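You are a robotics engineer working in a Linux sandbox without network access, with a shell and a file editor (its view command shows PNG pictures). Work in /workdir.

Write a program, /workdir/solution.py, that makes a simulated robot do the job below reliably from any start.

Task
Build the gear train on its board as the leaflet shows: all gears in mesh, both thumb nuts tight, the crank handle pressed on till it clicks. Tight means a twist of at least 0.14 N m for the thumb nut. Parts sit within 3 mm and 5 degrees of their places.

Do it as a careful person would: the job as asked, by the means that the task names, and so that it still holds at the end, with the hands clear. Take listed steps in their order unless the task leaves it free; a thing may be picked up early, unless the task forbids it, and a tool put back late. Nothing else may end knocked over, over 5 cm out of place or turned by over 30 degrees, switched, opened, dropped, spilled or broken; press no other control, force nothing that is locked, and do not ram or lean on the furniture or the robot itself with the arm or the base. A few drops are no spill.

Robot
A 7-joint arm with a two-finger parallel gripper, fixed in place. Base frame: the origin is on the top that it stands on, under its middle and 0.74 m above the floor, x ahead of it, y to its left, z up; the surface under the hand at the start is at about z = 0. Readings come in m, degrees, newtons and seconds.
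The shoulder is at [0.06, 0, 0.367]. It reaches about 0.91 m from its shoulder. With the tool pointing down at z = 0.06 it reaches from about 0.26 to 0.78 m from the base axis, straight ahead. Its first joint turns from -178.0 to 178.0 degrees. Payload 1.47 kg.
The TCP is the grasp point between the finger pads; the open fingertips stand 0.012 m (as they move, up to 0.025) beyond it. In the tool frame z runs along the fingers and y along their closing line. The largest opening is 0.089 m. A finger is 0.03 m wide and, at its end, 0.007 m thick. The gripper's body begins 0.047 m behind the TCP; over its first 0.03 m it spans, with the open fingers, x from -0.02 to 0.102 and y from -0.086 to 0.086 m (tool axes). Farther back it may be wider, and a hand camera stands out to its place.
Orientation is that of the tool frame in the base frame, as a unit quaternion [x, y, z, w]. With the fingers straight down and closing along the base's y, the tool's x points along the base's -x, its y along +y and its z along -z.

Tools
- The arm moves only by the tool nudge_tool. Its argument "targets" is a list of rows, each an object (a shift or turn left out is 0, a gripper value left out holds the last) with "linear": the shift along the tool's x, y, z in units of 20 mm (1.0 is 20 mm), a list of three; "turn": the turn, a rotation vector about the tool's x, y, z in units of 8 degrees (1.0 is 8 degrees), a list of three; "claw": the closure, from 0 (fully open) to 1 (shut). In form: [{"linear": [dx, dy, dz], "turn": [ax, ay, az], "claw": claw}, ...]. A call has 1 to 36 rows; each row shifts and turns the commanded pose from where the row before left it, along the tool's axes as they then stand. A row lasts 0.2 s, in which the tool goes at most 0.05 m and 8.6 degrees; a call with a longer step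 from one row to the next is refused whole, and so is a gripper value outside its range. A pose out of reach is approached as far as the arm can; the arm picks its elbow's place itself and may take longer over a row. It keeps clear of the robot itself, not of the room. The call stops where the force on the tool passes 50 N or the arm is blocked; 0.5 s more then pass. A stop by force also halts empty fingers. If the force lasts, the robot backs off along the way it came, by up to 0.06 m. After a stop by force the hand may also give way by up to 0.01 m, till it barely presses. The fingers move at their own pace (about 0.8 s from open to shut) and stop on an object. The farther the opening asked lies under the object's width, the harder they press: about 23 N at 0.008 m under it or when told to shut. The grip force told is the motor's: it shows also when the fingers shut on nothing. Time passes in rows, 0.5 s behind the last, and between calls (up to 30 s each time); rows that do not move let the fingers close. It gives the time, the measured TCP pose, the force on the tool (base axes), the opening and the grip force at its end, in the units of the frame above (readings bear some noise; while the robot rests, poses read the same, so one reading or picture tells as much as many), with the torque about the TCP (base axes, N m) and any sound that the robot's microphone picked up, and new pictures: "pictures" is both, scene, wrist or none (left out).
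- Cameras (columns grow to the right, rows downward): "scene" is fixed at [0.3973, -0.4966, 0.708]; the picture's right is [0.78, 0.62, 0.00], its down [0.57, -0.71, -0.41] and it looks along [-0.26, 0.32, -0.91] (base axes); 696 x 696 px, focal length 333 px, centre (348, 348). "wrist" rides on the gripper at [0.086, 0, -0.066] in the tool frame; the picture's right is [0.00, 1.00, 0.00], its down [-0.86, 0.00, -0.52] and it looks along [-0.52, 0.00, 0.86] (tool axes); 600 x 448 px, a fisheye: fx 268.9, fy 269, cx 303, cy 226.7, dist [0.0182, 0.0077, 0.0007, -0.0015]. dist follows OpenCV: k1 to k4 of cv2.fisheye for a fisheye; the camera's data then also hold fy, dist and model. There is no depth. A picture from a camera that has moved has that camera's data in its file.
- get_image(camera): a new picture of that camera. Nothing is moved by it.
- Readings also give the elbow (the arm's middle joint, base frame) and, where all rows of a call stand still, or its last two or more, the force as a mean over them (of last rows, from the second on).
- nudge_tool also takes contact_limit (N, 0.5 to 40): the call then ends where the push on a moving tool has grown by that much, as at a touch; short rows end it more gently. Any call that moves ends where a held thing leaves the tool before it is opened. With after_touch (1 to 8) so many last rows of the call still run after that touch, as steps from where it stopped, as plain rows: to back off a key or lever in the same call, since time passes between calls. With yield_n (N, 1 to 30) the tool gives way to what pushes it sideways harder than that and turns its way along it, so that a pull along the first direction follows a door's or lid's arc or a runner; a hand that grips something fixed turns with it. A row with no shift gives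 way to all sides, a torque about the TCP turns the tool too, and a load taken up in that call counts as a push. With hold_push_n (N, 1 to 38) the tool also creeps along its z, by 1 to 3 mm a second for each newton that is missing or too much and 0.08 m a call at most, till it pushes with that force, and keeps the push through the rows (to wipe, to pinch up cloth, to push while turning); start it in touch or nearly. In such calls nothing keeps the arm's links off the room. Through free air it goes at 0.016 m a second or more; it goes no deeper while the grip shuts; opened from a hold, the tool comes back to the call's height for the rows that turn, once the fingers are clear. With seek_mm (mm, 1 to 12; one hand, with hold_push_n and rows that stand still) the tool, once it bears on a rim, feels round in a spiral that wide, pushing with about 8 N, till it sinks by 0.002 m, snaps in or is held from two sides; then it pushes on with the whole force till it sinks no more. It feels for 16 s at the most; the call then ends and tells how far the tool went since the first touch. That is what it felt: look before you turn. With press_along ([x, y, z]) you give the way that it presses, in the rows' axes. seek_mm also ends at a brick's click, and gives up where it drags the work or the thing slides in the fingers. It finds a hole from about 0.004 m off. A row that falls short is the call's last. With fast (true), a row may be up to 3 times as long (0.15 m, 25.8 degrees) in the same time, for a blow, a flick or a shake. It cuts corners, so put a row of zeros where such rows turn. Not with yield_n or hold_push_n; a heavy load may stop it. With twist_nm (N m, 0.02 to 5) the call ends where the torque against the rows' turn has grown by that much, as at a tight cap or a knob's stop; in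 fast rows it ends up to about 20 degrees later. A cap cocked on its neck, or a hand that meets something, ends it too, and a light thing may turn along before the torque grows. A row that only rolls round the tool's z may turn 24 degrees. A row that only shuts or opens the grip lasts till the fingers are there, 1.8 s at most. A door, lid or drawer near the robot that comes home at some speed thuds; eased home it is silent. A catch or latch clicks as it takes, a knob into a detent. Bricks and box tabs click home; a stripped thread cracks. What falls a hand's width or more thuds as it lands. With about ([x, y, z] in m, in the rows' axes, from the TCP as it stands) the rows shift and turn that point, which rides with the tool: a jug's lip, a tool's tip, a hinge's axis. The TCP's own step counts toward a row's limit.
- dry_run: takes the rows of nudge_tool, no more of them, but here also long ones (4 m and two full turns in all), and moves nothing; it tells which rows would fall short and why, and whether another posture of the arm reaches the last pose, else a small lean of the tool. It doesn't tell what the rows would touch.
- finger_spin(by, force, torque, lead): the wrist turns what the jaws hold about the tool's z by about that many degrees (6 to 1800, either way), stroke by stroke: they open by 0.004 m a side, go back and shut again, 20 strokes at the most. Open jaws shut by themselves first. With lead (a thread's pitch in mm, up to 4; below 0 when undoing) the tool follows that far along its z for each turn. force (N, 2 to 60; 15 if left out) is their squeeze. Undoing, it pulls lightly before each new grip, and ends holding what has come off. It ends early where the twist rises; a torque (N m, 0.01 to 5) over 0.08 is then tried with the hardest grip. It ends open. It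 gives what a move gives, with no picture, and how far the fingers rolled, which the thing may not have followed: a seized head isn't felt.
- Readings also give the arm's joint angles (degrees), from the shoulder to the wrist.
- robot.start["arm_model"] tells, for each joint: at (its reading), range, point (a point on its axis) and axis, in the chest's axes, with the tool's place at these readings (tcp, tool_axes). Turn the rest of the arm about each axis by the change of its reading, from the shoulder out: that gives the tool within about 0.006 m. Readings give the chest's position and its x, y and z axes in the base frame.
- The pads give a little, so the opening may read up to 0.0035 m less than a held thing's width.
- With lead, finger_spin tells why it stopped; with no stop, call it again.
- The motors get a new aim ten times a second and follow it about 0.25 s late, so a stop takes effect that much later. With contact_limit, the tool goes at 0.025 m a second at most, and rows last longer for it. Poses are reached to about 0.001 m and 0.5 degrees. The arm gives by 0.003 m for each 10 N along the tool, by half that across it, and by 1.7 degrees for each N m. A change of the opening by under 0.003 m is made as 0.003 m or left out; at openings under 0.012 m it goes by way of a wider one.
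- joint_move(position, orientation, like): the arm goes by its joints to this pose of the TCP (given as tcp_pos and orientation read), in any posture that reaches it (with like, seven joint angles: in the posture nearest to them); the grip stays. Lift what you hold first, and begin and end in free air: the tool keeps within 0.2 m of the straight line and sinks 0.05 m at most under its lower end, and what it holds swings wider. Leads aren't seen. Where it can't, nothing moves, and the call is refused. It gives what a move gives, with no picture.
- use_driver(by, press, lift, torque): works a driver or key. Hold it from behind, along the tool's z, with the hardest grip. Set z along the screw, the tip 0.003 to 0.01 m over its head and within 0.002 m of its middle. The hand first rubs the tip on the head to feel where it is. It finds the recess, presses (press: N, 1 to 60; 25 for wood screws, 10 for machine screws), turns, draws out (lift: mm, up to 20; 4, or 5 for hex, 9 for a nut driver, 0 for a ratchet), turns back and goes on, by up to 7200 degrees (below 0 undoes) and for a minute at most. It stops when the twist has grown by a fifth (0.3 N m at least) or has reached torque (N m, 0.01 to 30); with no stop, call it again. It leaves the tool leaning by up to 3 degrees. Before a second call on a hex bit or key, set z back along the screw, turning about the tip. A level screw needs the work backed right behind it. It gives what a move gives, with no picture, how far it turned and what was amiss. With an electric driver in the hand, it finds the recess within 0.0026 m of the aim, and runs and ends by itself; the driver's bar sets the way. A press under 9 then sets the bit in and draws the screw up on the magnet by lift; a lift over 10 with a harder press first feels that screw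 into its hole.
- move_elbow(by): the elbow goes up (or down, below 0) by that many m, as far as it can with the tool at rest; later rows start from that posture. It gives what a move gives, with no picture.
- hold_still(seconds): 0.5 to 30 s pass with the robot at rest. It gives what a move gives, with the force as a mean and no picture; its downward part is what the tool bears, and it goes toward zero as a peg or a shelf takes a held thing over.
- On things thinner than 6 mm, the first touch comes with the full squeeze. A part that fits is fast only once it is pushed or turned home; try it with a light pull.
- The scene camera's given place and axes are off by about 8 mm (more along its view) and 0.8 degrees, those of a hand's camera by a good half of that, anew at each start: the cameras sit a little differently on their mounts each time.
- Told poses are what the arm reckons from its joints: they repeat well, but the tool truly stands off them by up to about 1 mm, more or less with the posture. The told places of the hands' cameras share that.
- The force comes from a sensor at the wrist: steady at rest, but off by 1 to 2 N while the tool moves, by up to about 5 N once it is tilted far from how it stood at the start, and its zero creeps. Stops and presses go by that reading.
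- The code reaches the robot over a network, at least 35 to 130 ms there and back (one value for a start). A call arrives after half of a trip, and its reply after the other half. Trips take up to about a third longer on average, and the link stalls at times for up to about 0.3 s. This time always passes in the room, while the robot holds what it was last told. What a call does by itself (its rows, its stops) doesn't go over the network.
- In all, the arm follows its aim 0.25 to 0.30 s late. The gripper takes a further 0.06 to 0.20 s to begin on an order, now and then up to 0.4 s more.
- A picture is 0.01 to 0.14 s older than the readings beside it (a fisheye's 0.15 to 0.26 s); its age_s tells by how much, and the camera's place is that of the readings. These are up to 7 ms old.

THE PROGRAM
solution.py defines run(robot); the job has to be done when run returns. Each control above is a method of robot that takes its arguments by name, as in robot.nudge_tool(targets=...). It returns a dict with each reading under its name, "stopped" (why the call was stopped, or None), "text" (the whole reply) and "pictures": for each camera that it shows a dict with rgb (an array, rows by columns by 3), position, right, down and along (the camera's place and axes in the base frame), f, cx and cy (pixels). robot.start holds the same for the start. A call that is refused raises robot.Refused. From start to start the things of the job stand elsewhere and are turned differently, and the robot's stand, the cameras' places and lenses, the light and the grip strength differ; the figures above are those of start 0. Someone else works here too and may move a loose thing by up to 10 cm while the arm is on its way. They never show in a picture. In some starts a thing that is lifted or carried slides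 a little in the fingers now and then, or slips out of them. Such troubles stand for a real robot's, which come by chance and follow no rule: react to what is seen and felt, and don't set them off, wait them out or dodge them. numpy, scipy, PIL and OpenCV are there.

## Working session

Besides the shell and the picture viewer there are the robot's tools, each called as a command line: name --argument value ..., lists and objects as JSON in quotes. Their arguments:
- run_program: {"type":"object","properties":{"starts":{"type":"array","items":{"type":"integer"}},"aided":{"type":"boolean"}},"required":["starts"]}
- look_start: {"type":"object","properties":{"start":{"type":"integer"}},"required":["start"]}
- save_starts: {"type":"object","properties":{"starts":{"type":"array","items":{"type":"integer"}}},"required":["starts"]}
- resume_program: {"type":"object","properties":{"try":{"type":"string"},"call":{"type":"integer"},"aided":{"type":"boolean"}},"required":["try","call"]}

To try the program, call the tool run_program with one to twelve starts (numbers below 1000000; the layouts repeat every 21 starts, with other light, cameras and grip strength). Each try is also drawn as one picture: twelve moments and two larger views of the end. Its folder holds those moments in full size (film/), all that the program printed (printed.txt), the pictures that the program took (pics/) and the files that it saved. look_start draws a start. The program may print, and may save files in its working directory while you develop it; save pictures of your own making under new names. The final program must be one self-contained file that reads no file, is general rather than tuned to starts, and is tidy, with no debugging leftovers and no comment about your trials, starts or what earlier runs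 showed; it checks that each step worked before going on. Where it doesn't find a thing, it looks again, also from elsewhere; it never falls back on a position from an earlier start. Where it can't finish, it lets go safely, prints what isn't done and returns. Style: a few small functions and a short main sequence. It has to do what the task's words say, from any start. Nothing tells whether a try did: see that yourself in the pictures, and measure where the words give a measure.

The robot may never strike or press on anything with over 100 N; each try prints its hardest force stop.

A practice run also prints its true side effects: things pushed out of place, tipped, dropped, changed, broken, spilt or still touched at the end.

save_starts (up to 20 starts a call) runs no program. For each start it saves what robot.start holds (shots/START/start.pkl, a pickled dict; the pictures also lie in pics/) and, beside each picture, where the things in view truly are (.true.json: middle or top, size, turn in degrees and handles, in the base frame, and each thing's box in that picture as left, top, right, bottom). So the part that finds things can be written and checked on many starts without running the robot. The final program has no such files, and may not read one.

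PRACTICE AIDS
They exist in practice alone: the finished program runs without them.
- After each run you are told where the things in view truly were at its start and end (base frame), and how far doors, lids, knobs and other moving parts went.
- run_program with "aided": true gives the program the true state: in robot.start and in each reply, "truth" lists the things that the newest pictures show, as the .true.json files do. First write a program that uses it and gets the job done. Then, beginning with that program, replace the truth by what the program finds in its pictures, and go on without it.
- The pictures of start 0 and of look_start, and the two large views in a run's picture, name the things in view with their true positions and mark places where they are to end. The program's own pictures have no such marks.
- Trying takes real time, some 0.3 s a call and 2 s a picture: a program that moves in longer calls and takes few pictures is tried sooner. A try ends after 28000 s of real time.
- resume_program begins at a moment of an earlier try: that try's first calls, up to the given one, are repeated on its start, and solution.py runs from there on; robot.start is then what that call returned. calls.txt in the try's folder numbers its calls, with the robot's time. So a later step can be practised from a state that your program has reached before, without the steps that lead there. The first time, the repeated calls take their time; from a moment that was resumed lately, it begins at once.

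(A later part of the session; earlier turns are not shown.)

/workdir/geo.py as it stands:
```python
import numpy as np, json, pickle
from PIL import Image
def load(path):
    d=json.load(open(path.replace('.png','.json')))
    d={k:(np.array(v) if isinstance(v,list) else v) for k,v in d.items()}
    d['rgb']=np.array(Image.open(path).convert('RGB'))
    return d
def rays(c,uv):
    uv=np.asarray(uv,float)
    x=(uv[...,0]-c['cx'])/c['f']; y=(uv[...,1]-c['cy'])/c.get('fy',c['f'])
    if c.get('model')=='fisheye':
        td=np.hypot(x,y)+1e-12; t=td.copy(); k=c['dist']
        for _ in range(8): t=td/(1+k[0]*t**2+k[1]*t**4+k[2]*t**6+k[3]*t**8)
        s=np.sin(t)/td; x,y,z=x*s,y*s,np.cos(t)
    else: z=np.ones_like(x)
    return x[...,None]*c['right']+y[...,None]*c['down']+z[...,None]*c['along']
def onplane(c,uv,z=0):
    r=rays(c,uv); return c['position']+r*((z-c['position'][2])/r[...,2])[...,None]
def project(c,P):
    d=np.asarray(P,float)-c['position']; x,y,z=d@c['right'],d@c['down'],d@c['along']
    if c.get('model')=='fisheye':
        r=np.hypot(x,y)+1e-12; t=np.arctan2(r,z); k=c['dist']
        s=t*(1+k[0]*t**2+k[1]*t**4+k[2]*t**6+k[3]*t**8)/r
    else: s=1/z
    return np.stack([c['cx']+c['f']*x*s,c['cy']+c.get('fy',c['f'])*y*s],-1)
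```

run_program --starts '[0]'

```text
start 0: the program ran to its end; ended at 240 s after 166 calls; force stops 0; side effects: none; picture: runs/005_start0/film.png
truly, at the start (base frame, m): drive pinion middle [0.41, 0.069, 0.029], turned -125.0 degrees; double gear middle [0.378, 0.309, 0.011], turned -39.0 degrees; double gear middle [0.175, 0.114, 0.011], turned -62.0 degrees; double gear middle [0.212, 0.346, 0.011], turned -172.0 degrees; output gear middle [0.334, 0.17, 0.012], turned 109.0 degrees; short spacer middle [0.331, -0.346, 0.006], turned -13.0 degrees; short spacer middle [0.418, -0.234, 0.006], turned 90.0 degrees; medium spacer middle [0.326, -0.411, 0.012], turned -156.0 degrees; medium spacer middle [0.36, -0.562, 0.012], turned 124.0 degrees; long spacer middle [0.39, -0.516, 0.017], turned -134.0 degrees; bridge bar middle [0.397, -0.105, 0.005], turned -54.0 degrees; hand crank middle [0.161, -0.638, 0.011], turned -139.0 degrees; output pointer middle [0.408, -0.453, 0.005], turned 87.0 degrees; thumb nut middle [0.191, -0.358, 0.007], turned -17.0 degrees; thumb nut middle [0.344, -0.466, 0.007], turned 66.0 degrees; crank handle middle [0.373, -0.374, 0.009], turned -126.0 degrees
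truly, at the end (base frame, m): drive pinion middle [0.41, 0.069, 0.029], turned -125.0 degrees; double gear middle [0.378, 0.309, 0.011], turned -39.0 degrees; double gear middle [0.175, 0.114, 0.011], turned -62.0 degrees; double gear middle [0.212, 0.346, 0.011], turned -172.0 degrees; output gear middle [0.334, 0.17, 0.012], turned 109.0 degrees; short spacer middle [0.331, -0.346, 0.006], turned -13.0 degrees; short spacer middle [0.418, -0.234, 0.006], turned 90.0 degrees; medium spacer middle [0.326, -0.411, 0.012], turned -156.0 degrees; medium spacer middle [0.36, -0.562, 0.012], turned 124.0 degrees; long spacer middle [0.39, -0.516, 0.017], turned -134.0 degrees; bridge bar middle [0.397, -0.105, 0.005], turned -54.0 degrees; hand crank middle [0.161, -0.638, 0.011], turned -139.0 degrees; output pointer middle [0.408, -0.453, 0.005], turned 87.0 degrees; thumb nut middle [0.191, -0.358, 0.007], turned -17.0 degrees; thumb nut middle [0.344, -0.466, 0.007], turned 66.0 degrees; crank handle middle [0.373, -0.374, 0.009], turned -126.0 degrees
1 -0.32] None [0.2, -0.1, 0.0] [-30.0, -23.3, -3.7, 167.0, -2.7, 35.9, -121.5] 213.8
jm [ 0.29 -0.15  0.18] err [ 0.5 -0.3  0.3] [-0.04  0.11  0.23] None [0.4, -0.3, 0.0] [-33. -23.   0. 167.   0.  36. -73.] [-33.2, -23.0, 0.1, 166.7, 0.2, 36.3, -73.1] 215.6
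go [ 0.29 -0.15  0.13] -> [0.2895, -0.1489, 0.1294] err [-0.5  1.1 -0.6] [0.11 0.04 0.01] None [0.1, 0.1, -0.1] [-32.8, -10.7, -0.2, 168.6, 0.0, 22.2, -73.0] 216.7
go [ 0.29 -0.15  0.18] -> [0.2905, -0.1504, 0.1807] err [ 0.5 -0.4  0.7] [-0.15  0.07  0.01] None [0.1, -0.1, 0.0] [-32.6, -23.2, -0.7, 166.8, -0.4, 36.2, -72.9] 218.1
no ik [ 0.29 -0.15  0.18]
jm [ 0.26 -0.15  0.18] err [ 0.9  0.6 -0.2] [-0.1   0.18  0.13] None [0.0, 0.1, 0.0] [-31. -18.   0. 160. -10.  51. -24.] [-30.7, -17.7, -0.3, 160.5, -10.1, 50.4, -23.6] 219.9
go [ 0.26 -0.15  0.13] -> [0.2592, -0.1503, 0.13] err [-0.8 -0.3  0. ] [ 0.21 -0.17 -0.14] None [0.1, 0.1, 0.2] [-31.5, -7.1, -0.8, 162.1, -12.7, 38.8, -21.5] 221.0
go [ 0.26 -0.15  0.18] -> [0.2597, -0.1493, 0.1804] err [-0.3  0.7  0.4] [ 0.21  0.05 -0.14] None [0.1, 0.2, 0.0] [-30.3, -17.8, -0.9, 160.5, -10.1, 50.8, -24.0] 222.5
jm [ 0.29 -0.25  0.18] err [ 0.2  0.2 -0.3] [0.1  0.06 0.13] None [0.3, -0.2, 0.1] [-50. -13.  -0. 162.  28.  25. -75.] [-49.0, -13.1, -1.1, 161.5, 28.3, 24.5, -75.2] 224.4
go [ 0.29 -0.25  0.13] -> [0.2902, -0.2504, 0.1304] err [ 0.2 -0.4  0.4] [0.11 0.17 0.01] None [-0.2, -0.2, 0.3] [-42.6, -1.2, -3.7, 160.2, 46.3, 15.0, -90.6] 225.6
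go [ 0.29 -0.25  0.18] -> [0.2901, -0.2498, 0.1797] err [ 0.1  0.2 -0.3] [-0.34 -0.41 -0.04] None [-0.1, -0.2, 0.0] [-47.4, -13.2, -2.6, 161.8, 26.2, 23.9, -73.3] 227.2
no ik [ 0.29 -0.05  0.18]
jm [ 0.1 -0.5  0.2] err [-0.5  0.4  0.2] [ 0.24 -0.08  0.16] None [0.3, -0.1, -0.1] [-85.  16.   0. 120.   0.  45.   5.] [-82.8, 15.6, -2.9, 119.6, 1.4, 45.0, 3.5] 229.7
0 0.0888 0.1 230.5
0.3 0.062 0.0 232.1
0.5 0.0448 0.0 233.7
0.7 0.0268 0.1 235.3
0.78 0.02 0.1 236.7
0.9 0.01 0.1 238.3
1 0.0 18.8 239.9
{'stopped': None, 'text': 'would fall short: row 2 (row 2: joint 2, 4 at its end (1 is at the shoulder); short by 0.248 m and 0.0 degrees; no clear posture reaches the last pose from here; it does with the tool turned by [-21.0, 21.0, 0.0] degrees about the base axes)', 'would fall short': 'row 2 (row 2: joint 2, 4 at its end (1 is at the shoulder); short by 0.248 m and 0.0 degrees; no clear posture reaches the last pose from here; it does with the tool turned by [-21.0, 21.0, 0.0] degrees about the base axes)', 'pictures': {}}
```

```bash
cd /workdir; ls runs/005_start0 | grep png | tr '\n' ' '; grep -v '^go\|^jm' runs/005_start0/printed.txt | cut -c1-500; cat > mont.py <<'EOF'
import sys
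from PIL import Image,ImageDraw
def mont(files,out,box=None,scale=1,cols=3):
    ims=[Image.open(f).convert('RGB') for f in files]
    if box: ims=[i.crop(box) for i in ims]
    ims=[i.resize((int(i.width*scale),int(i.height*scale)),Image.BICUBIC) for i in ims]
    w,h=ims[0].size; im=Image.new('RGB',(w*cols,h*((len(ims)+cols-1)//cols)))
    for i,p in enumerate(ims):
        ImageDraw.Draw(p).text((3,3),files[i].split('/')[-1][:-4],fill='magenta'); im.paste(p,(i%cols*w,i//cols*h))
    im.save(out)
EOF
python3 -c "
from mont import *
d='runs/005_start0/x_'
mont([d+f'grip{i}.png' for i in range(4)],'v/a.png',cols=2)
import os
mont([f for f in [d+f'{n}{i}.png' for n in ('crank','ptr','handle') for i in range(5)] if os.path.exists(f)],'v/b.png',(180,130,420,330),1.6,5)
mont([f for f in [d+f'{n}{i}.png' for n in ('gear','out','pin') for i in range(5)] if os.path.exists(f)],'v/c.png',(180,130,420,330),1.6,5)
"
```

```text
film.png x_bar0.png x_bar1.png x_board0.png x_board1.png x_board2.png x_board3.png x_board4.png x_board6.png x_board7.png x_claw0.3.png x_claw0.5.png x_claw0.7.png x_claw0.78.png x_claw0.9.png x_claw0.png x_claw1.png x_crank0.png x_crank1.png x_crank2.png x_crank3.png x_gear0.png x_gear1.png x_gear2.png x_gear3.png x_gear4.png x_grip0.png x_grip1.png x_grip2.png x_grip3.png x_handle0.png x_handle1.png x_handle2.png x_handle3.png x_out0.png x_out1.png x_out2.png x_out3.png x_pin0.png x_pin1.png x_pin2.png x_pin3.png x_ptr0.png x_ptr1.png x_ptr2.png x_ptr3.png x_ptr4.png {'stopped': None, 'text': 'taken', 'taken': ''}
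no ik [ 0.16958807 -0.64823486  0.1515897 ]
no ik [ 0.29 -0.15  0.18]
no ik [ 0.29 -0.05  0.18]
0 0.0888 0.1 230.5
0.3 0.062 0.0 232.1
0.5 0.0448 0.0 233.7
0.7 0.0268 0.1 235.3
0.78 0.02 0.1 236.7
0.9 0.01 0.1 238.3
1 0.0 18.8 239.9
{'stopped': None, 'text': 'would fall short: row 2 (row 2: joint 2, 4 at its end (1 is at the shoulder); short by 0.248 m and 0.0 degrees; no clear posture reaches the last pose from here; it does with the tool turned by [-21.0, 21.0, 0.0] degrees about the base axes)', 'would fall short': 'row 2 (row 2: joint 2, 4 at its end (1 is at the shoulder); short by 0.248 m and 0.0 degrees; no clear posture reaches the last pose from here; it does with the tool turned by [-21.0, 21.0, 0.0] degrees about
```

View /workdir/v/a.png

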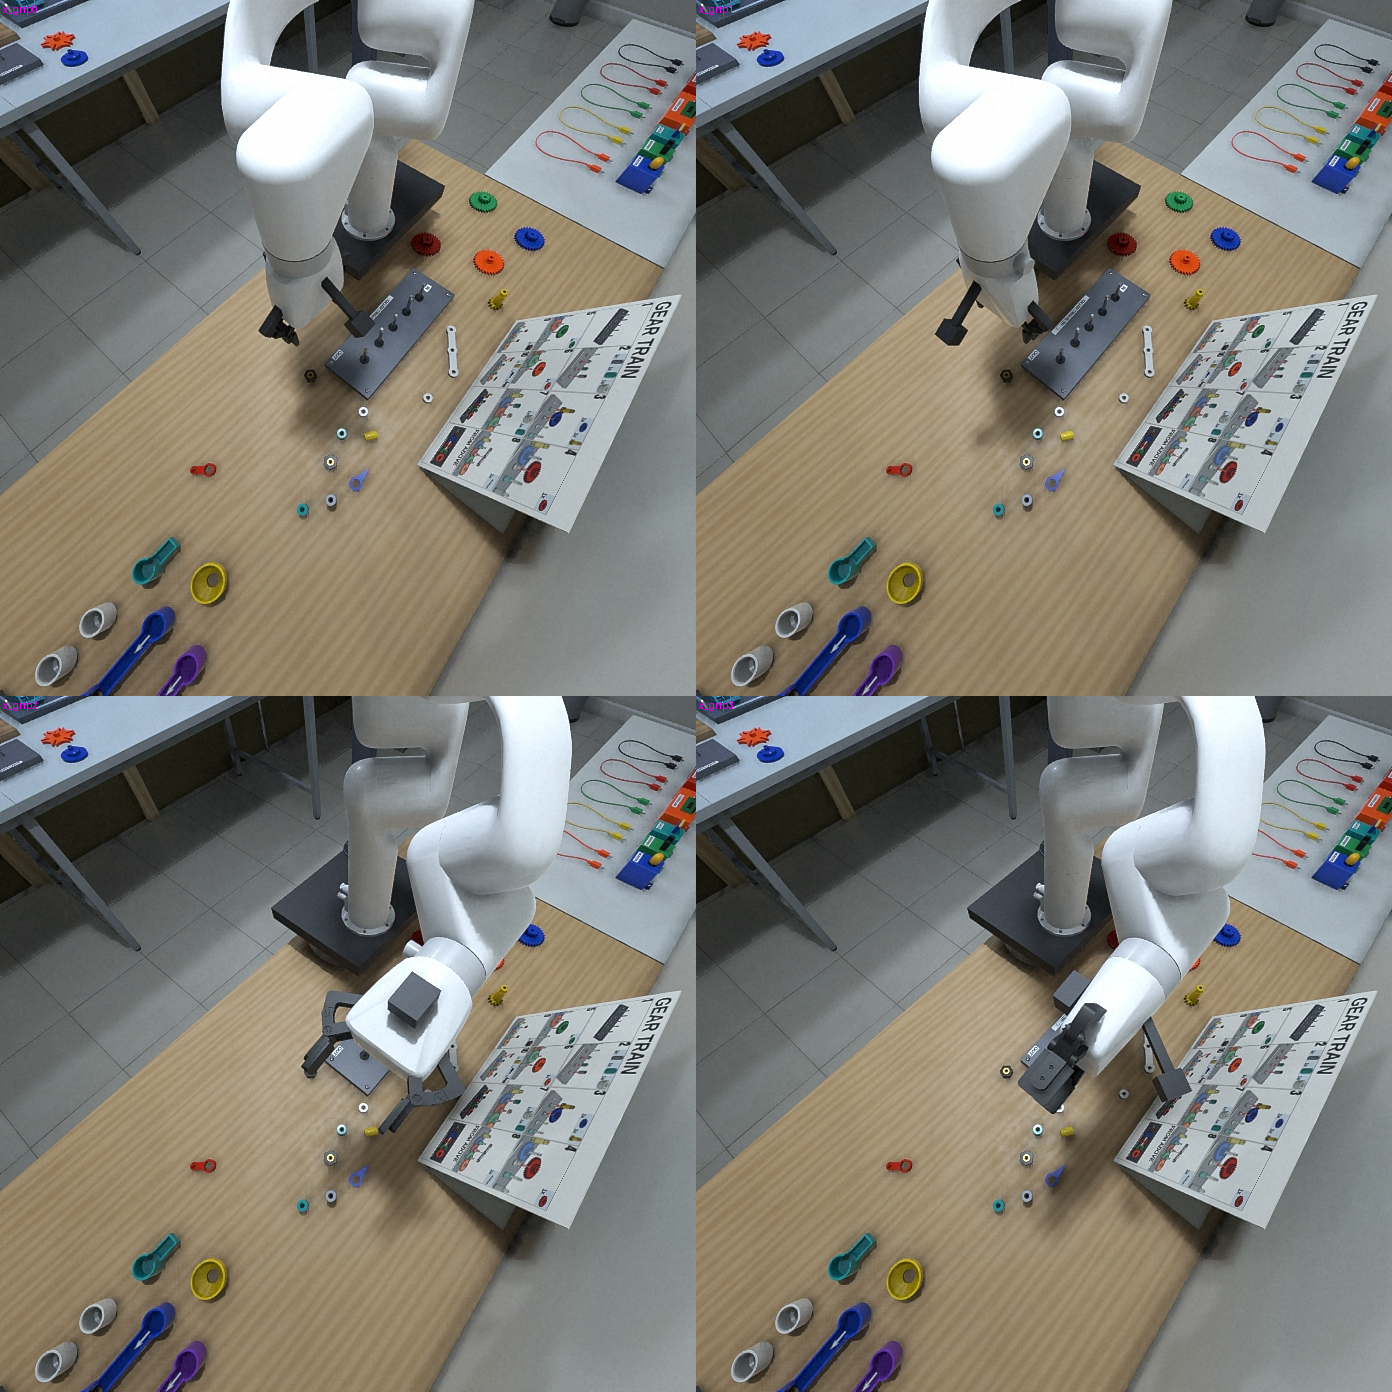

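View /workdir/v/b.png

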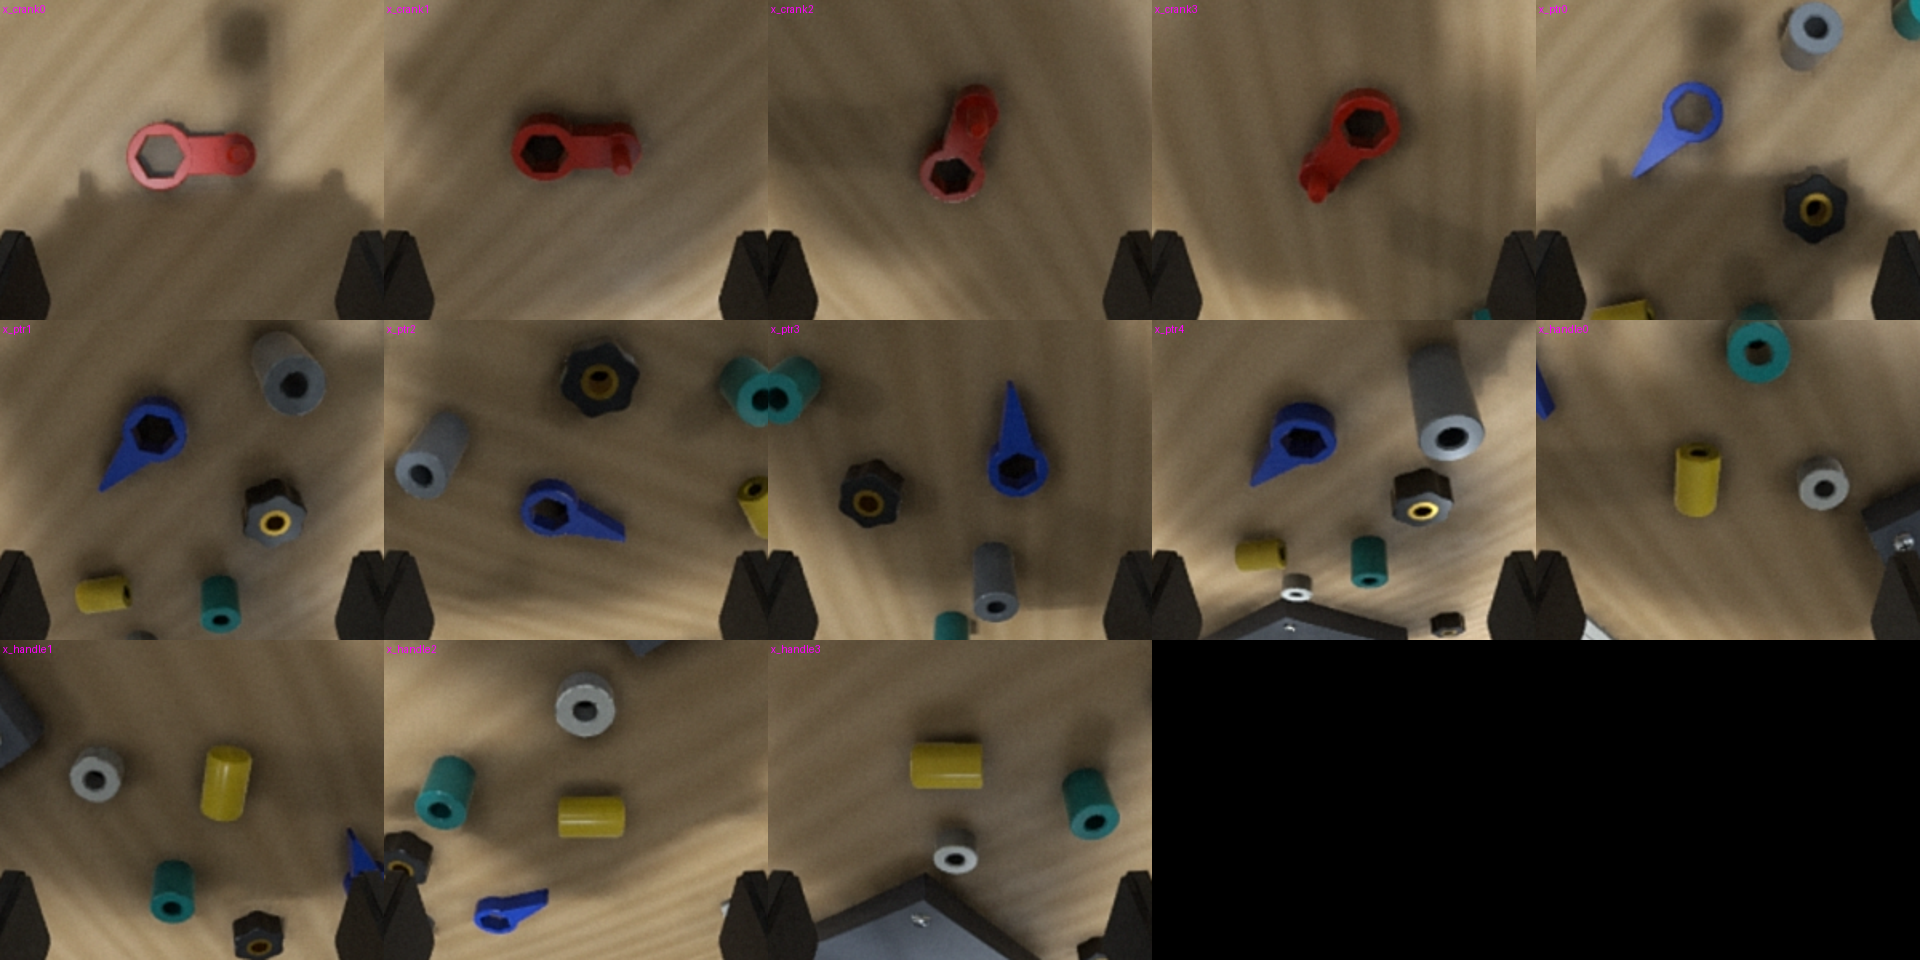

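View /workdir/v/c.png

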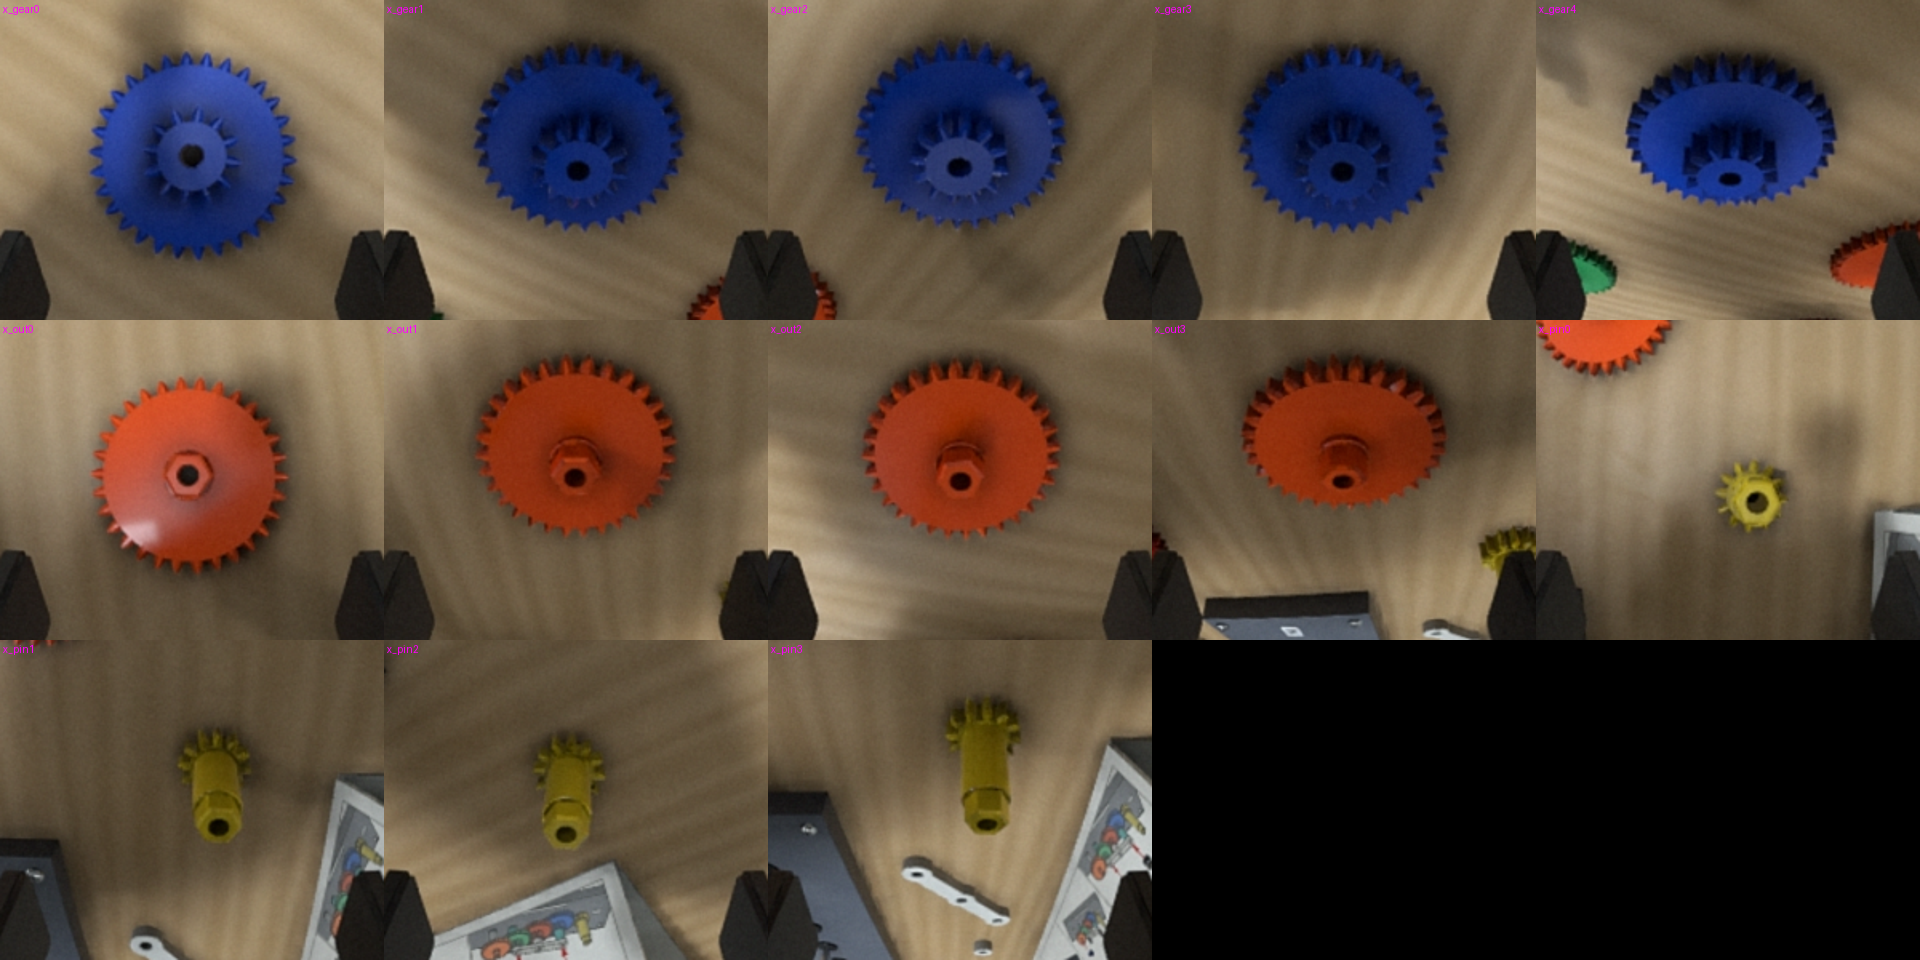

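```bash
cd /workdir; python3 -c "
from mont import *
d='runs/005_start0/x_'
mont([d+f'{n}.png' for n in ('board0','board1','board3','board6','bar0','claw0.7','claw0.78','claw1','claw0')],'v/a.png',None,1.1,3)
"; cat runs/005_start0/x_board0.json; grep '^jm' runs/005_start0/printed.txt | head -8
```

```text
{"position": [0.376, -0.148, 0.1954], "right": [0.0077, -1.0, 0.0053], "down": [-0.8565, -0.0038, 0.5163], "along": [-0.5162, -0.0086, -0.8564], "f": 268.9, "cx": 303.0, "cy": 226.7, "fy": 269.0, "dist": [0.0182, 0.0077, 0.0007, -0.0015], "model": "fisheye", "age_s": 0.206, "tcp": [0.2904, -0.1492, 0.1299], "quat": [1.0, 0.003, 0.0, 0.002], "q": [-31.6, -10.7, -1.5, 168.6, -1.3, 22.0, -32.3], "grip": 0.0888, "truth": null}jm [ 0.2  -0.33  0.25] err [-0.1  0.1  0.1] [-0.11 -0.11 -0.11] None [-0.3, 0.0, 0.1] [-67. -15.   0. 146.   0.  49. -67.] [-62.3, -15.4, -4.6, 146.4, -1.8, 48.9, -65.6] 4.0
jm [ 0.2  -0.33  0.25] err [-0.3  0.  -0.2] [-0.08 -0.08 -0.  ] None [-0.2, 0.1, 0.0] [-67. -15.   0. 146.   0.  49.  23.] [-67.4, -15.2, 0.4, 146.3, 0.0, 49.0, 23.0] 7.0
jm [ 0.35 -0.42  0.38] err [0.4 0.3 0.3] [0.03 0.15 0.29] None [0.1, 0.0, -0.5] [ -42.   -9.    4.  144. -111.   56.  -42.] [-45.2, -9.1, 7.0, 143.7, -110.7, 55.5, -41.8] 10.5
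jm [ 0.35 -0.42  0.38] err [ 0.2 -0.2 -0.1] [-0.18  0.07 -0.09] None [0.2, -0.2, -0.6] [ -42.   -9.    4.  144. -111.   56.   48.] [-41.2, -9.0, 3.1, 143.8, -111.5, 56.1, 48.1] 13.6
jm [ 0.3  -0.4   0.25] err [ 0.3 -0.3  0.5] [ 0.23 -0.11 -0.  ] None [-0.1, 0.2, -0.1] [-59.   5.   0. 125.   0.  51. -59.] [-50.1, 5.0, -9.0, 124.3, 1.0, 51.0, -59.7] 17.0
jm [ 0.1356 -0.6078  0.1391] err [-0.4 -0.  -0.2] [ 0.3  -0.17  0.02] None [-0.2, 0.0, -0.4] [-90.  33.   7. 112.  57.  16. -87.] [-88.9, 32.9, 5.8, 112.1, 56.9, 16.9, -87.3] 19.0
jm [ 0.1555 -0.6315  0.1524] err [ 0.2 -0.1  0.7] [-0.1   0.05 -0.1 ] None [0.2, 0.3, 0.0] [-81.  44.   0.  83.   0.  53. -31.] [-80.4, 43.9, -1.3, 82.6, 1.1, 53.3, -32.1] 23.7
jm [ 0.1653 -0.6306  0.1524] err [ 0.1 -0.1 -0.3] [-0.1  -0.06 -0.1 ] None [-0.2, 0.1, 0.1] [-81.  44.   0.  82.   0.  54.  39.] [-80.7, 44.3, 0.2, 82.1, -0.2, 53.7, 39.5] 29.0
```

View /workdir/v/a.png

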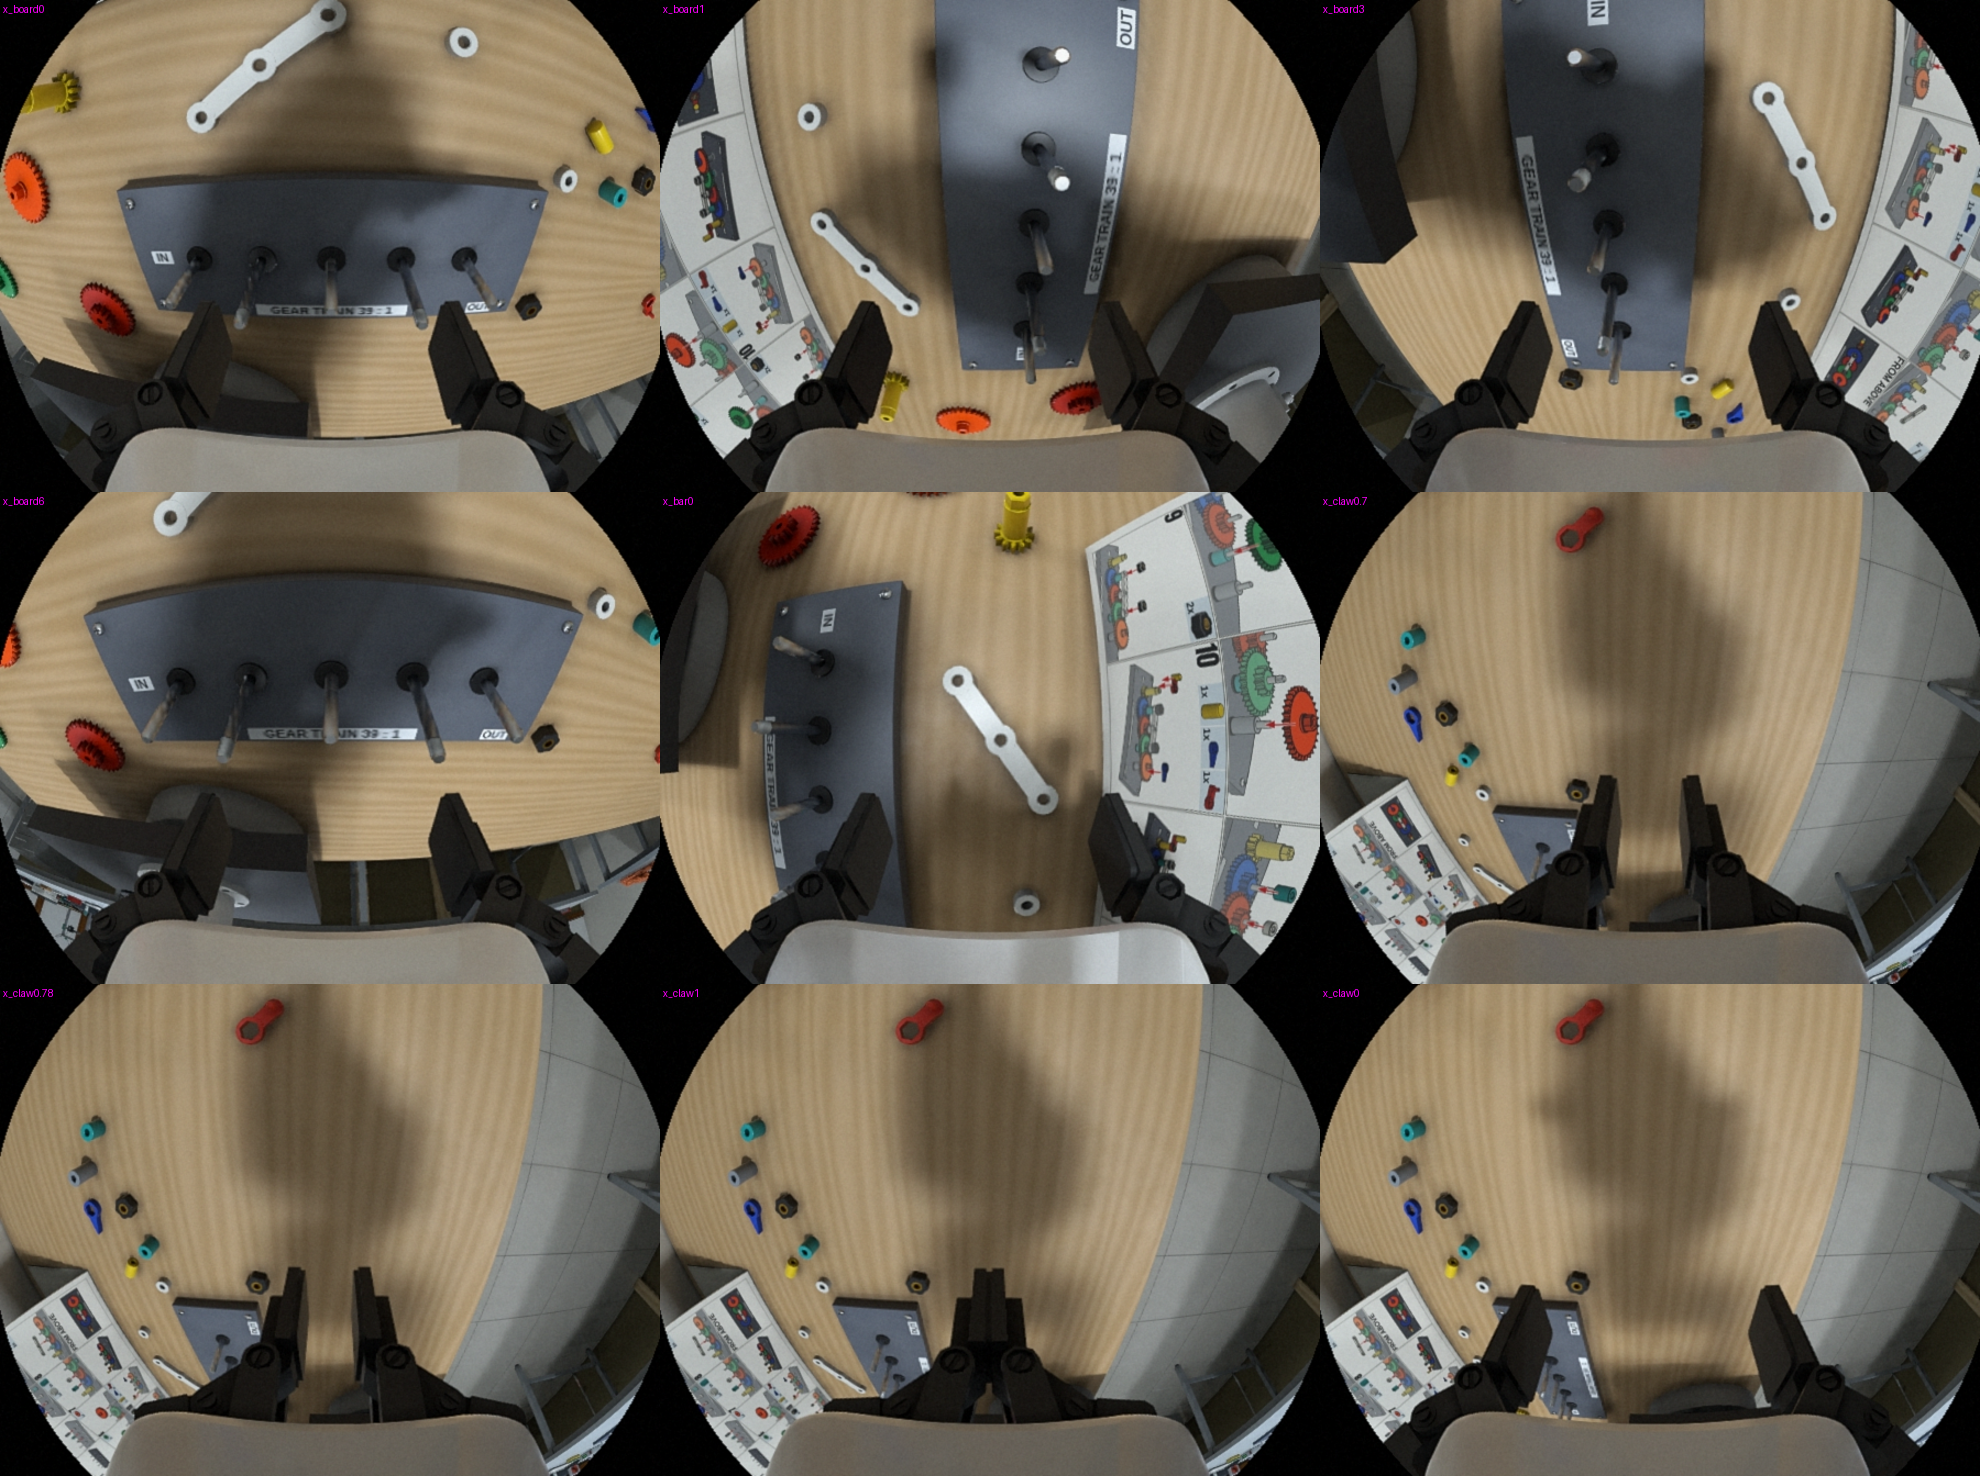

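```bash
cd /workdir; cat > t.py <<'EOF'
from geo import *
import cv2
ims=[]
for f in ('runs/005_start0/x_board0.png','runs/004_start0/pics/022_wrist.png'):
    c=load(f)
    Y,X=np.meshgrid(0.05-np.arange(1600)/4000,0.33-np.arange(640)/4000)
    m=project(c,np.stack([X,Y,0*X+0.012],-1)).astype(np.float32)
    im=cv2.remap(c['rgb'],m[...,0],m[...,1],cv2.INTER_CUBIC)
    im=(255*(im/255.)**0.7).astype(np.uint8)
    ims.append(im)
Image.fromarray(np.vstack(ims)).save('v/a.png')
EOF
python3 t.py
```

```text
(no output)
```

View /workdir/v/a.png

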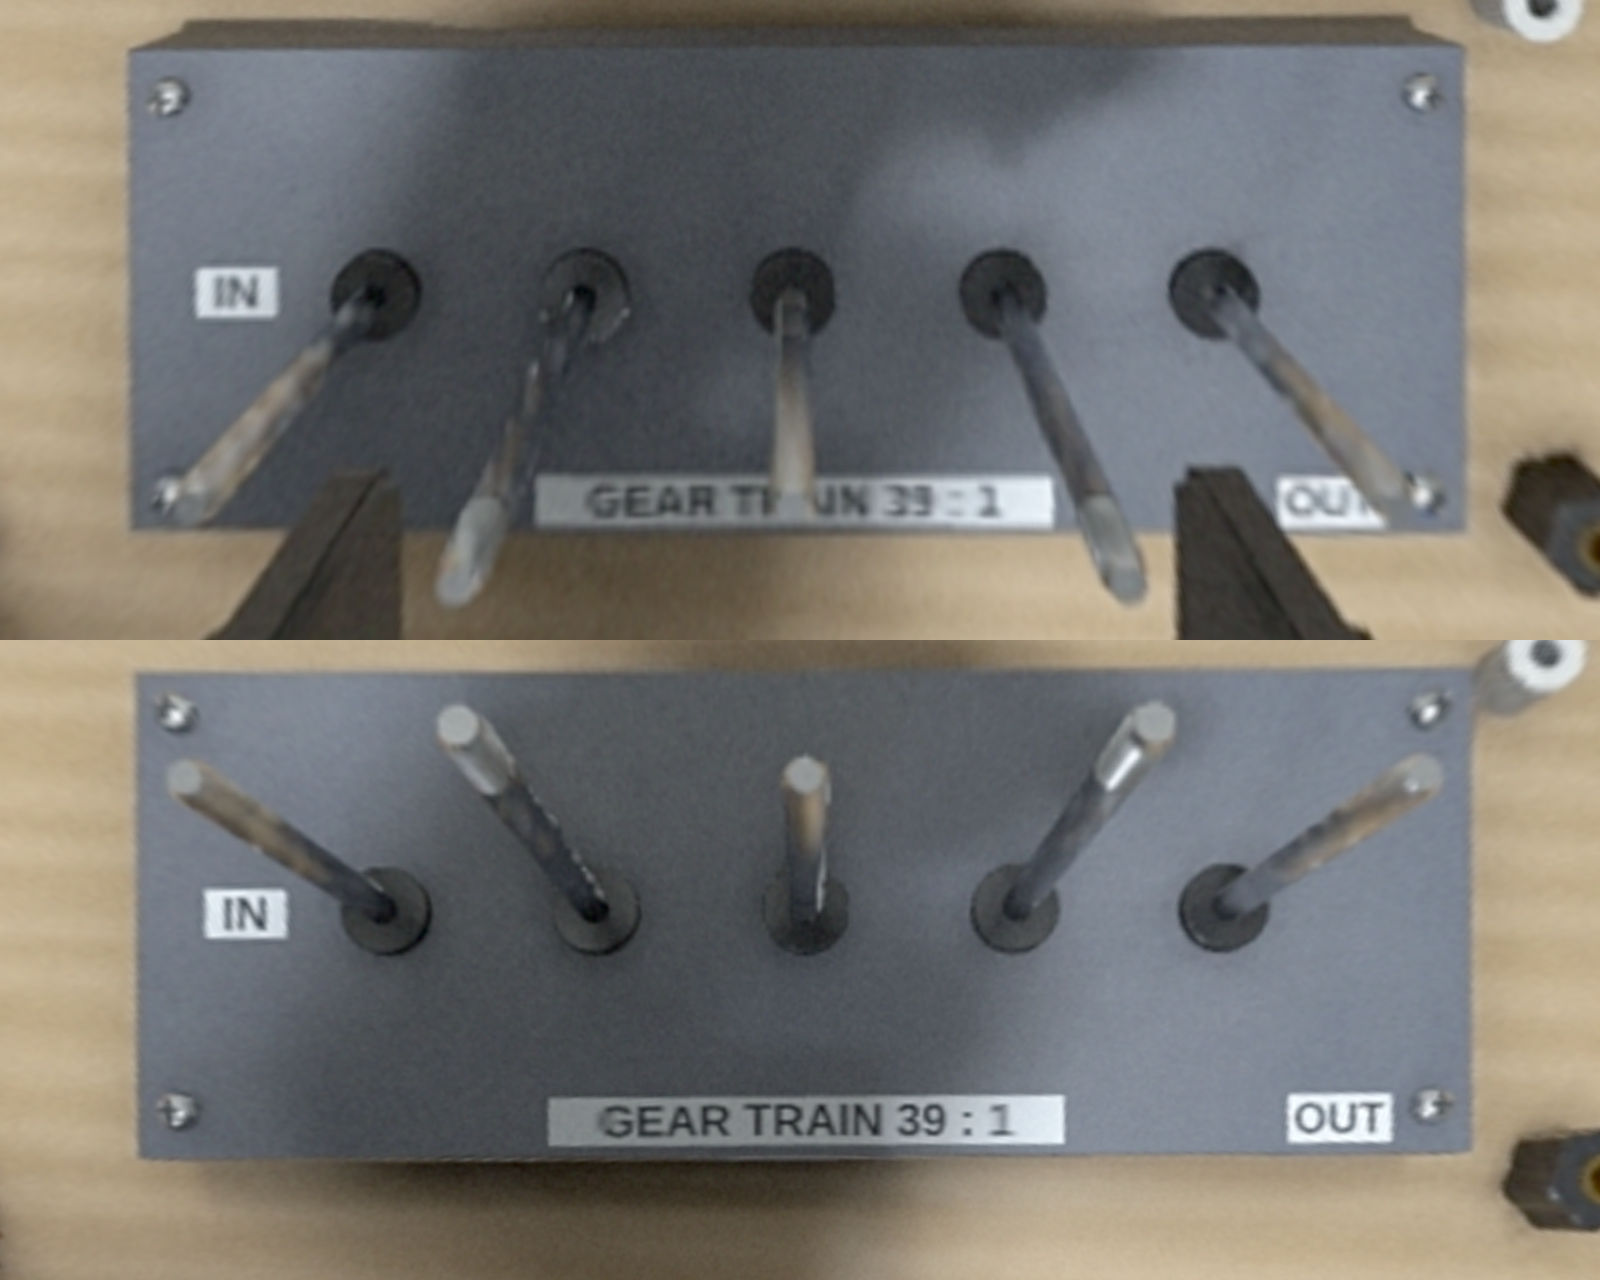

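```bash
cd /workdir; cat > fit0.py <<'EOF'
from geo import *
import cv2
from scipy.spatial.transform import Rotation as Rot
from scipy.optimize import least_squares
from scipy.ndimage import map_coordinates
np.set_printoptions(precision=3,suppress=True,linewidth=160)
def corrected(c,m):
    """m: mm and degrees in camera axes"""
    A=np.stack([c['right'],c['down'],c['along']],1); A=Rot.from_matrix(A).as_matrix()
    B=A@Rot.from_rotvec(m[3:6],degrees=True).as_matrix()
    d=dict(c,position=c['position']+A@m[:3]/1000,right=B[:,0],down=B[:,1],along=B[:,2])
    if len(m)>6: d['f']=c['f']*(1+m[6]/100); d['fy']=c['fy']*(1+m[6]/100); d['cx']=c['cx']+m[7]; d['cy']=c['cy']+m[8]
    return d
def search(c,P,T,rng,floor=4):
    if 'sm' not in c: c['sm']=cv2.GaussianBlur(c['rgb'].astype(np.float32),(0,0),0.7)
    u=project(c,P); t=project(c,P+T*1e-4)-u; t/=np.linalg.norm(t,axis=1)[:,None]+1e-12
    n=np.stack([-t[:,1],t[:,0]],1); s=np.arange(-rng-1,rng+1.01,0.25)
    q=u[:,None]+s[None,:,None]*n[:,None]
    v=np.stack([map_coordinates(c['sm'][...,k],[q[...,1],q[...,0]],order=1) for k in range(3)],-1)
    g=np.linalg.norm(v[:,4:]-v[:,:-4],axis=-1); s=s[2:-2]
    i=np.argmax(g*np.exp(-0.5*(s/rng)**2),1)
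    r=np.arange(len(i))
    for _ in range(4):
        i=np.clip(i,1,len(s)-2); i=i+np.argmax(np.stack([g[r,i-1],g[r,i],g[r,i+1]],1),1)-1
    ok=(i>0)&(i<len(s)-1); i=np.clip(i,1,len(s)-2)
    a,b,d=g[r,i-1],g[r,i],g[r,i+1]
    off=s[i]+0.25*np.clip(0.5*(a-d)/(a-2*b+d-1e-9),-1,1)
    inside=(np.hypot(u[:,0]-303,u[:,1]-227)<285)&(u[:,1]>5)&(u[:,1]<385)
    w=ok*inside*np.clip((b-floor)/10,0,1)
    return u+off[:,None]*n,n,w
def icp(fn,x0,free=None,ranges=(8,5,3,2,2,1.5),prior=None):
    """fn(x,keep)-> list of (cam,P,T)"""
    x=np.array(x0,float); free=np.arange(len(x)) if free is None else np.array(free)
    for rng in ranges:
        xs=x.copy()
        tg=[search(c,P,T,rng) for c,P,T in fn(x,xs)]
        def res(y):
            z=x.copy(); z[free]=y
            r=np.concatenate([((project(c,P)-u)*n).sum(1)*w for (c,P,T),(u,n,w) in zip(fn(z,xs),tg)])
            return r if prior is None else np.r_[r,prior(z)]
        s=least_squares(res,x[free],loss='cauchy',f_scale=rng/5,diff_step=None,x_scale='jac',max_nfev=8); x[free]=s.x
    w=np.concatenate([t[2] for t in tg]); r=s.fun[:len(w)][w>0.5]
    return x,np.median(np.abs(r)),len(r)
def seg(a,b,n):
    a,b=np.array(a,float),np.array(b,float); t=((np.arange(n)+.5)/n)[:,None]*0.9+0.05
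    return a+(b-a)*t,np.tile((b-a)/np.linalg.norm(b-a),(n,1))
def rectE(cx,cy,w,h,z,nw,nh):
    c=[(cx-w/2,cy-h/2,z),(cx+w/2,cy-h/2,z),(cx+w/2,cy+h/2,z),(cx-w/2,cy+h/2,z)]
    return [seg(c[i],c[(i+1)%4],(nw,nh)[i%2]) for i in range(4)]
def circ(cx,cy,r,z,n,a0=0,a1=2*np.pi):
    a=a0+(np.arange(n)+.5)/n*(a1-a0); return np.stack([cx+r*np.cos(a),cy+r*np.sin(a),z+0*a],1),np.stack([-np.sin(a),np.cos(a),0*a],1)
def place(E,x,y,yaw,z=0):
    R=Rot.from_euler('z',yaw,degrees=True).as_matrix()
    return (np.vstack([e[0] for e in E])@R.T+[x,y,z])/1000,np.vstack([e[1] for e in E])@R.T
def draw(c,P,box=None,scale=4,pad=12):
    u=project(c,P)
    if box is None: box=np.r_[np.maximum(u.min(0)-pad,0),u.max(0)+pad].astype(int)
    im=c['rgb'][box[1]:box[3],box[0]:box[2]]; im=(255*(im/255.)**0.7).astype(np.uint8)
    im=cv2.resize(im,None,fx=scale,fy=scale,interpolation=cv2.INTER_CUBIC)
    for p in (u-box[:2]+0.5)*scale-0.5: cv2.circle(im,tuple(int(v) for v in np.round(p)),1,(255,0,255),-1)
    return im
def tile(ims,out,cols):
    h=max(i.shape[0] for i in ims);w=max(i.shape[1] for i in ims)
    o=np.zeros((h*((len(ims)+cols-1)//cols),w*cols,3),np.uint8)
    for k,i in enumerate(ims): o[k//cols*h:k//cols*h+i.shape[0],k%cols*w:k%cols*w+i.shape[1]]=i
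    Image.fromarray(o).save(out)
EOF
cat > t.py <<'EOF'
from fit0 import *
C=[load(f'runs/005_start0/x_{n}.png') for n in 'board0 board1 board2 board3 board4 board6 board7 bar0 bar1'.split()]+[load(f'runs/004_start0/pics/0{n}_wrist.png') for n in (20,21,22,23)]
names='bx by yaw h L W inx iny inw inh tx ty tw th ox oy ow oh'.split()
x0=np.r_[np.zeros(9),255,-150,-90,13,332,120,-140,0,20,12,0,-52,128,12,133,-52,26,12]
def fn(x,xs):
    bx,by,yaw,h,L,W=x[9:15]
    E=rectE(0,0,L,W,h,40,16)+rectE(*x[15:19],h,6,4)+rectE(*x[19:23],h,24,4)+rectE(*x[23:27],h,6,4)
    P,T=place(E,bx,by,yaw)
    return [(corrected(c,x[:9]),P,T) for c in C]
for c in C: c['sm']=cv2.GaussianBlur(c['rgb'].astype(np.float32),(0,0),0.7)
x,r,n=icp(fn,x0,[0,1,2,3,4,5,9,10,11],(8,6,4,3));print(x,r,n)
x,r,n=icp(fn,x,[i for i in range(27) if i not in(6,7,8)],(3,2,2,1.5));print(x,r,n)
np.save('cal0.npy',x)
y,r,n=icp(fn,x,None,(2,1.5,1.5));print(y,r,n)
# per view pose
for i,c in enumerate(C):
    z,r,n=icp(lambda z,zs:[fn(np.r_[z[:6],x[6:]],0)[i]],x[:6],None,(2,1.5,1.5)); print(i,z-x[:6],r,n)
tile([draw(c,P,np.array([0,0,600,400]),1.5) for c,P,T in [fn(x,x)[i] for i in (0,1,5,11)]],'v/a.png',2)
EOF
time python3 t.py
```

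```text
[   2.775   -2.056   -1.059   -0.075   -0.34     0.183    0.       0.       0.     259.866 -149.792  -90.005   13.     332.     120.    -140.       0.
   20.      12.       0.     -52.     128.      12.     133.     -52.      26.      12.   ] 0.5970165017999065 2215
[   2.615    0.984   -8.786   -0.028   -0.283    0.184    0.       0.       0.     260.542 -149.774  -89.965   18.305  337.902  120.438 -141.337   -1.17
   20.229   12.304   -0.296  -54.076  130.265   12.258  134.687  -54.108   26.427   12.465] 0.25864166601331867 2108
[   2.48     0.67    -9.759   -0.003   -0.357    0.178    0.435   -0.51    -0.359  260.49  -149.823  -89.951   18.034  337.954  120.544 -141.428   -1.093
   20.172   12.284   -0.379  -54.132  130.316   12.264  134.708  -54.136   26.428   12.415] 0.2509215994562032 2104
0 [ 0.568  0.936  0.098  0.171 -0.151 -0.131] 0.1882930708892854 182
1 [ 0.118  0.241 -0.847  0.081 -0.199 -0.167] 0.19646081197813964 162
2 [ 0.498  0.736  0.154  0.209 -0.005 -0.011] 0.13340563412343376 176
3 [-0.458 -1.063  0.624 -0.167  0.059 -0.038] 0.1740623392721452 154
4 [-0.04   0.905 -0.63   0.17   0.165  0.082] 0.1781398340868703 179
5 [-0.543  0.851 -0.102  0.21   0.11   0.053] 0.19484027346652638 184
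6 [-0.101  2.739 -0.289  0.614  0.02   0.114] 0.20324386445296178 159
7 [-0.56   0.656  0.73   0.181  0.053  0.033] 0.21084538443202266 144
8 [ 1.024  3.783 -1.535  0.58  -0.429 -0.496] 0.19724420716512456 110
9 [ 0.618  0.704 -0.001  0.115 -0.125 -0.072] 0.18437047872858903 180
10 [ 0.022 -0.789 -0.177 -0.159 -0.056  0.117] 0.185911715124511 174
11 [-0.003 -0.377 -0.316 -0.164 -0.038 -0.018] 0.18493694184060017 180
12 [-1.132 -0.404  0.106 -0.137 -0.314  0.02 ] 0.17497696858349907 165
real	0m6.755s
user	0m9.177s
sys	0m0.229s
```

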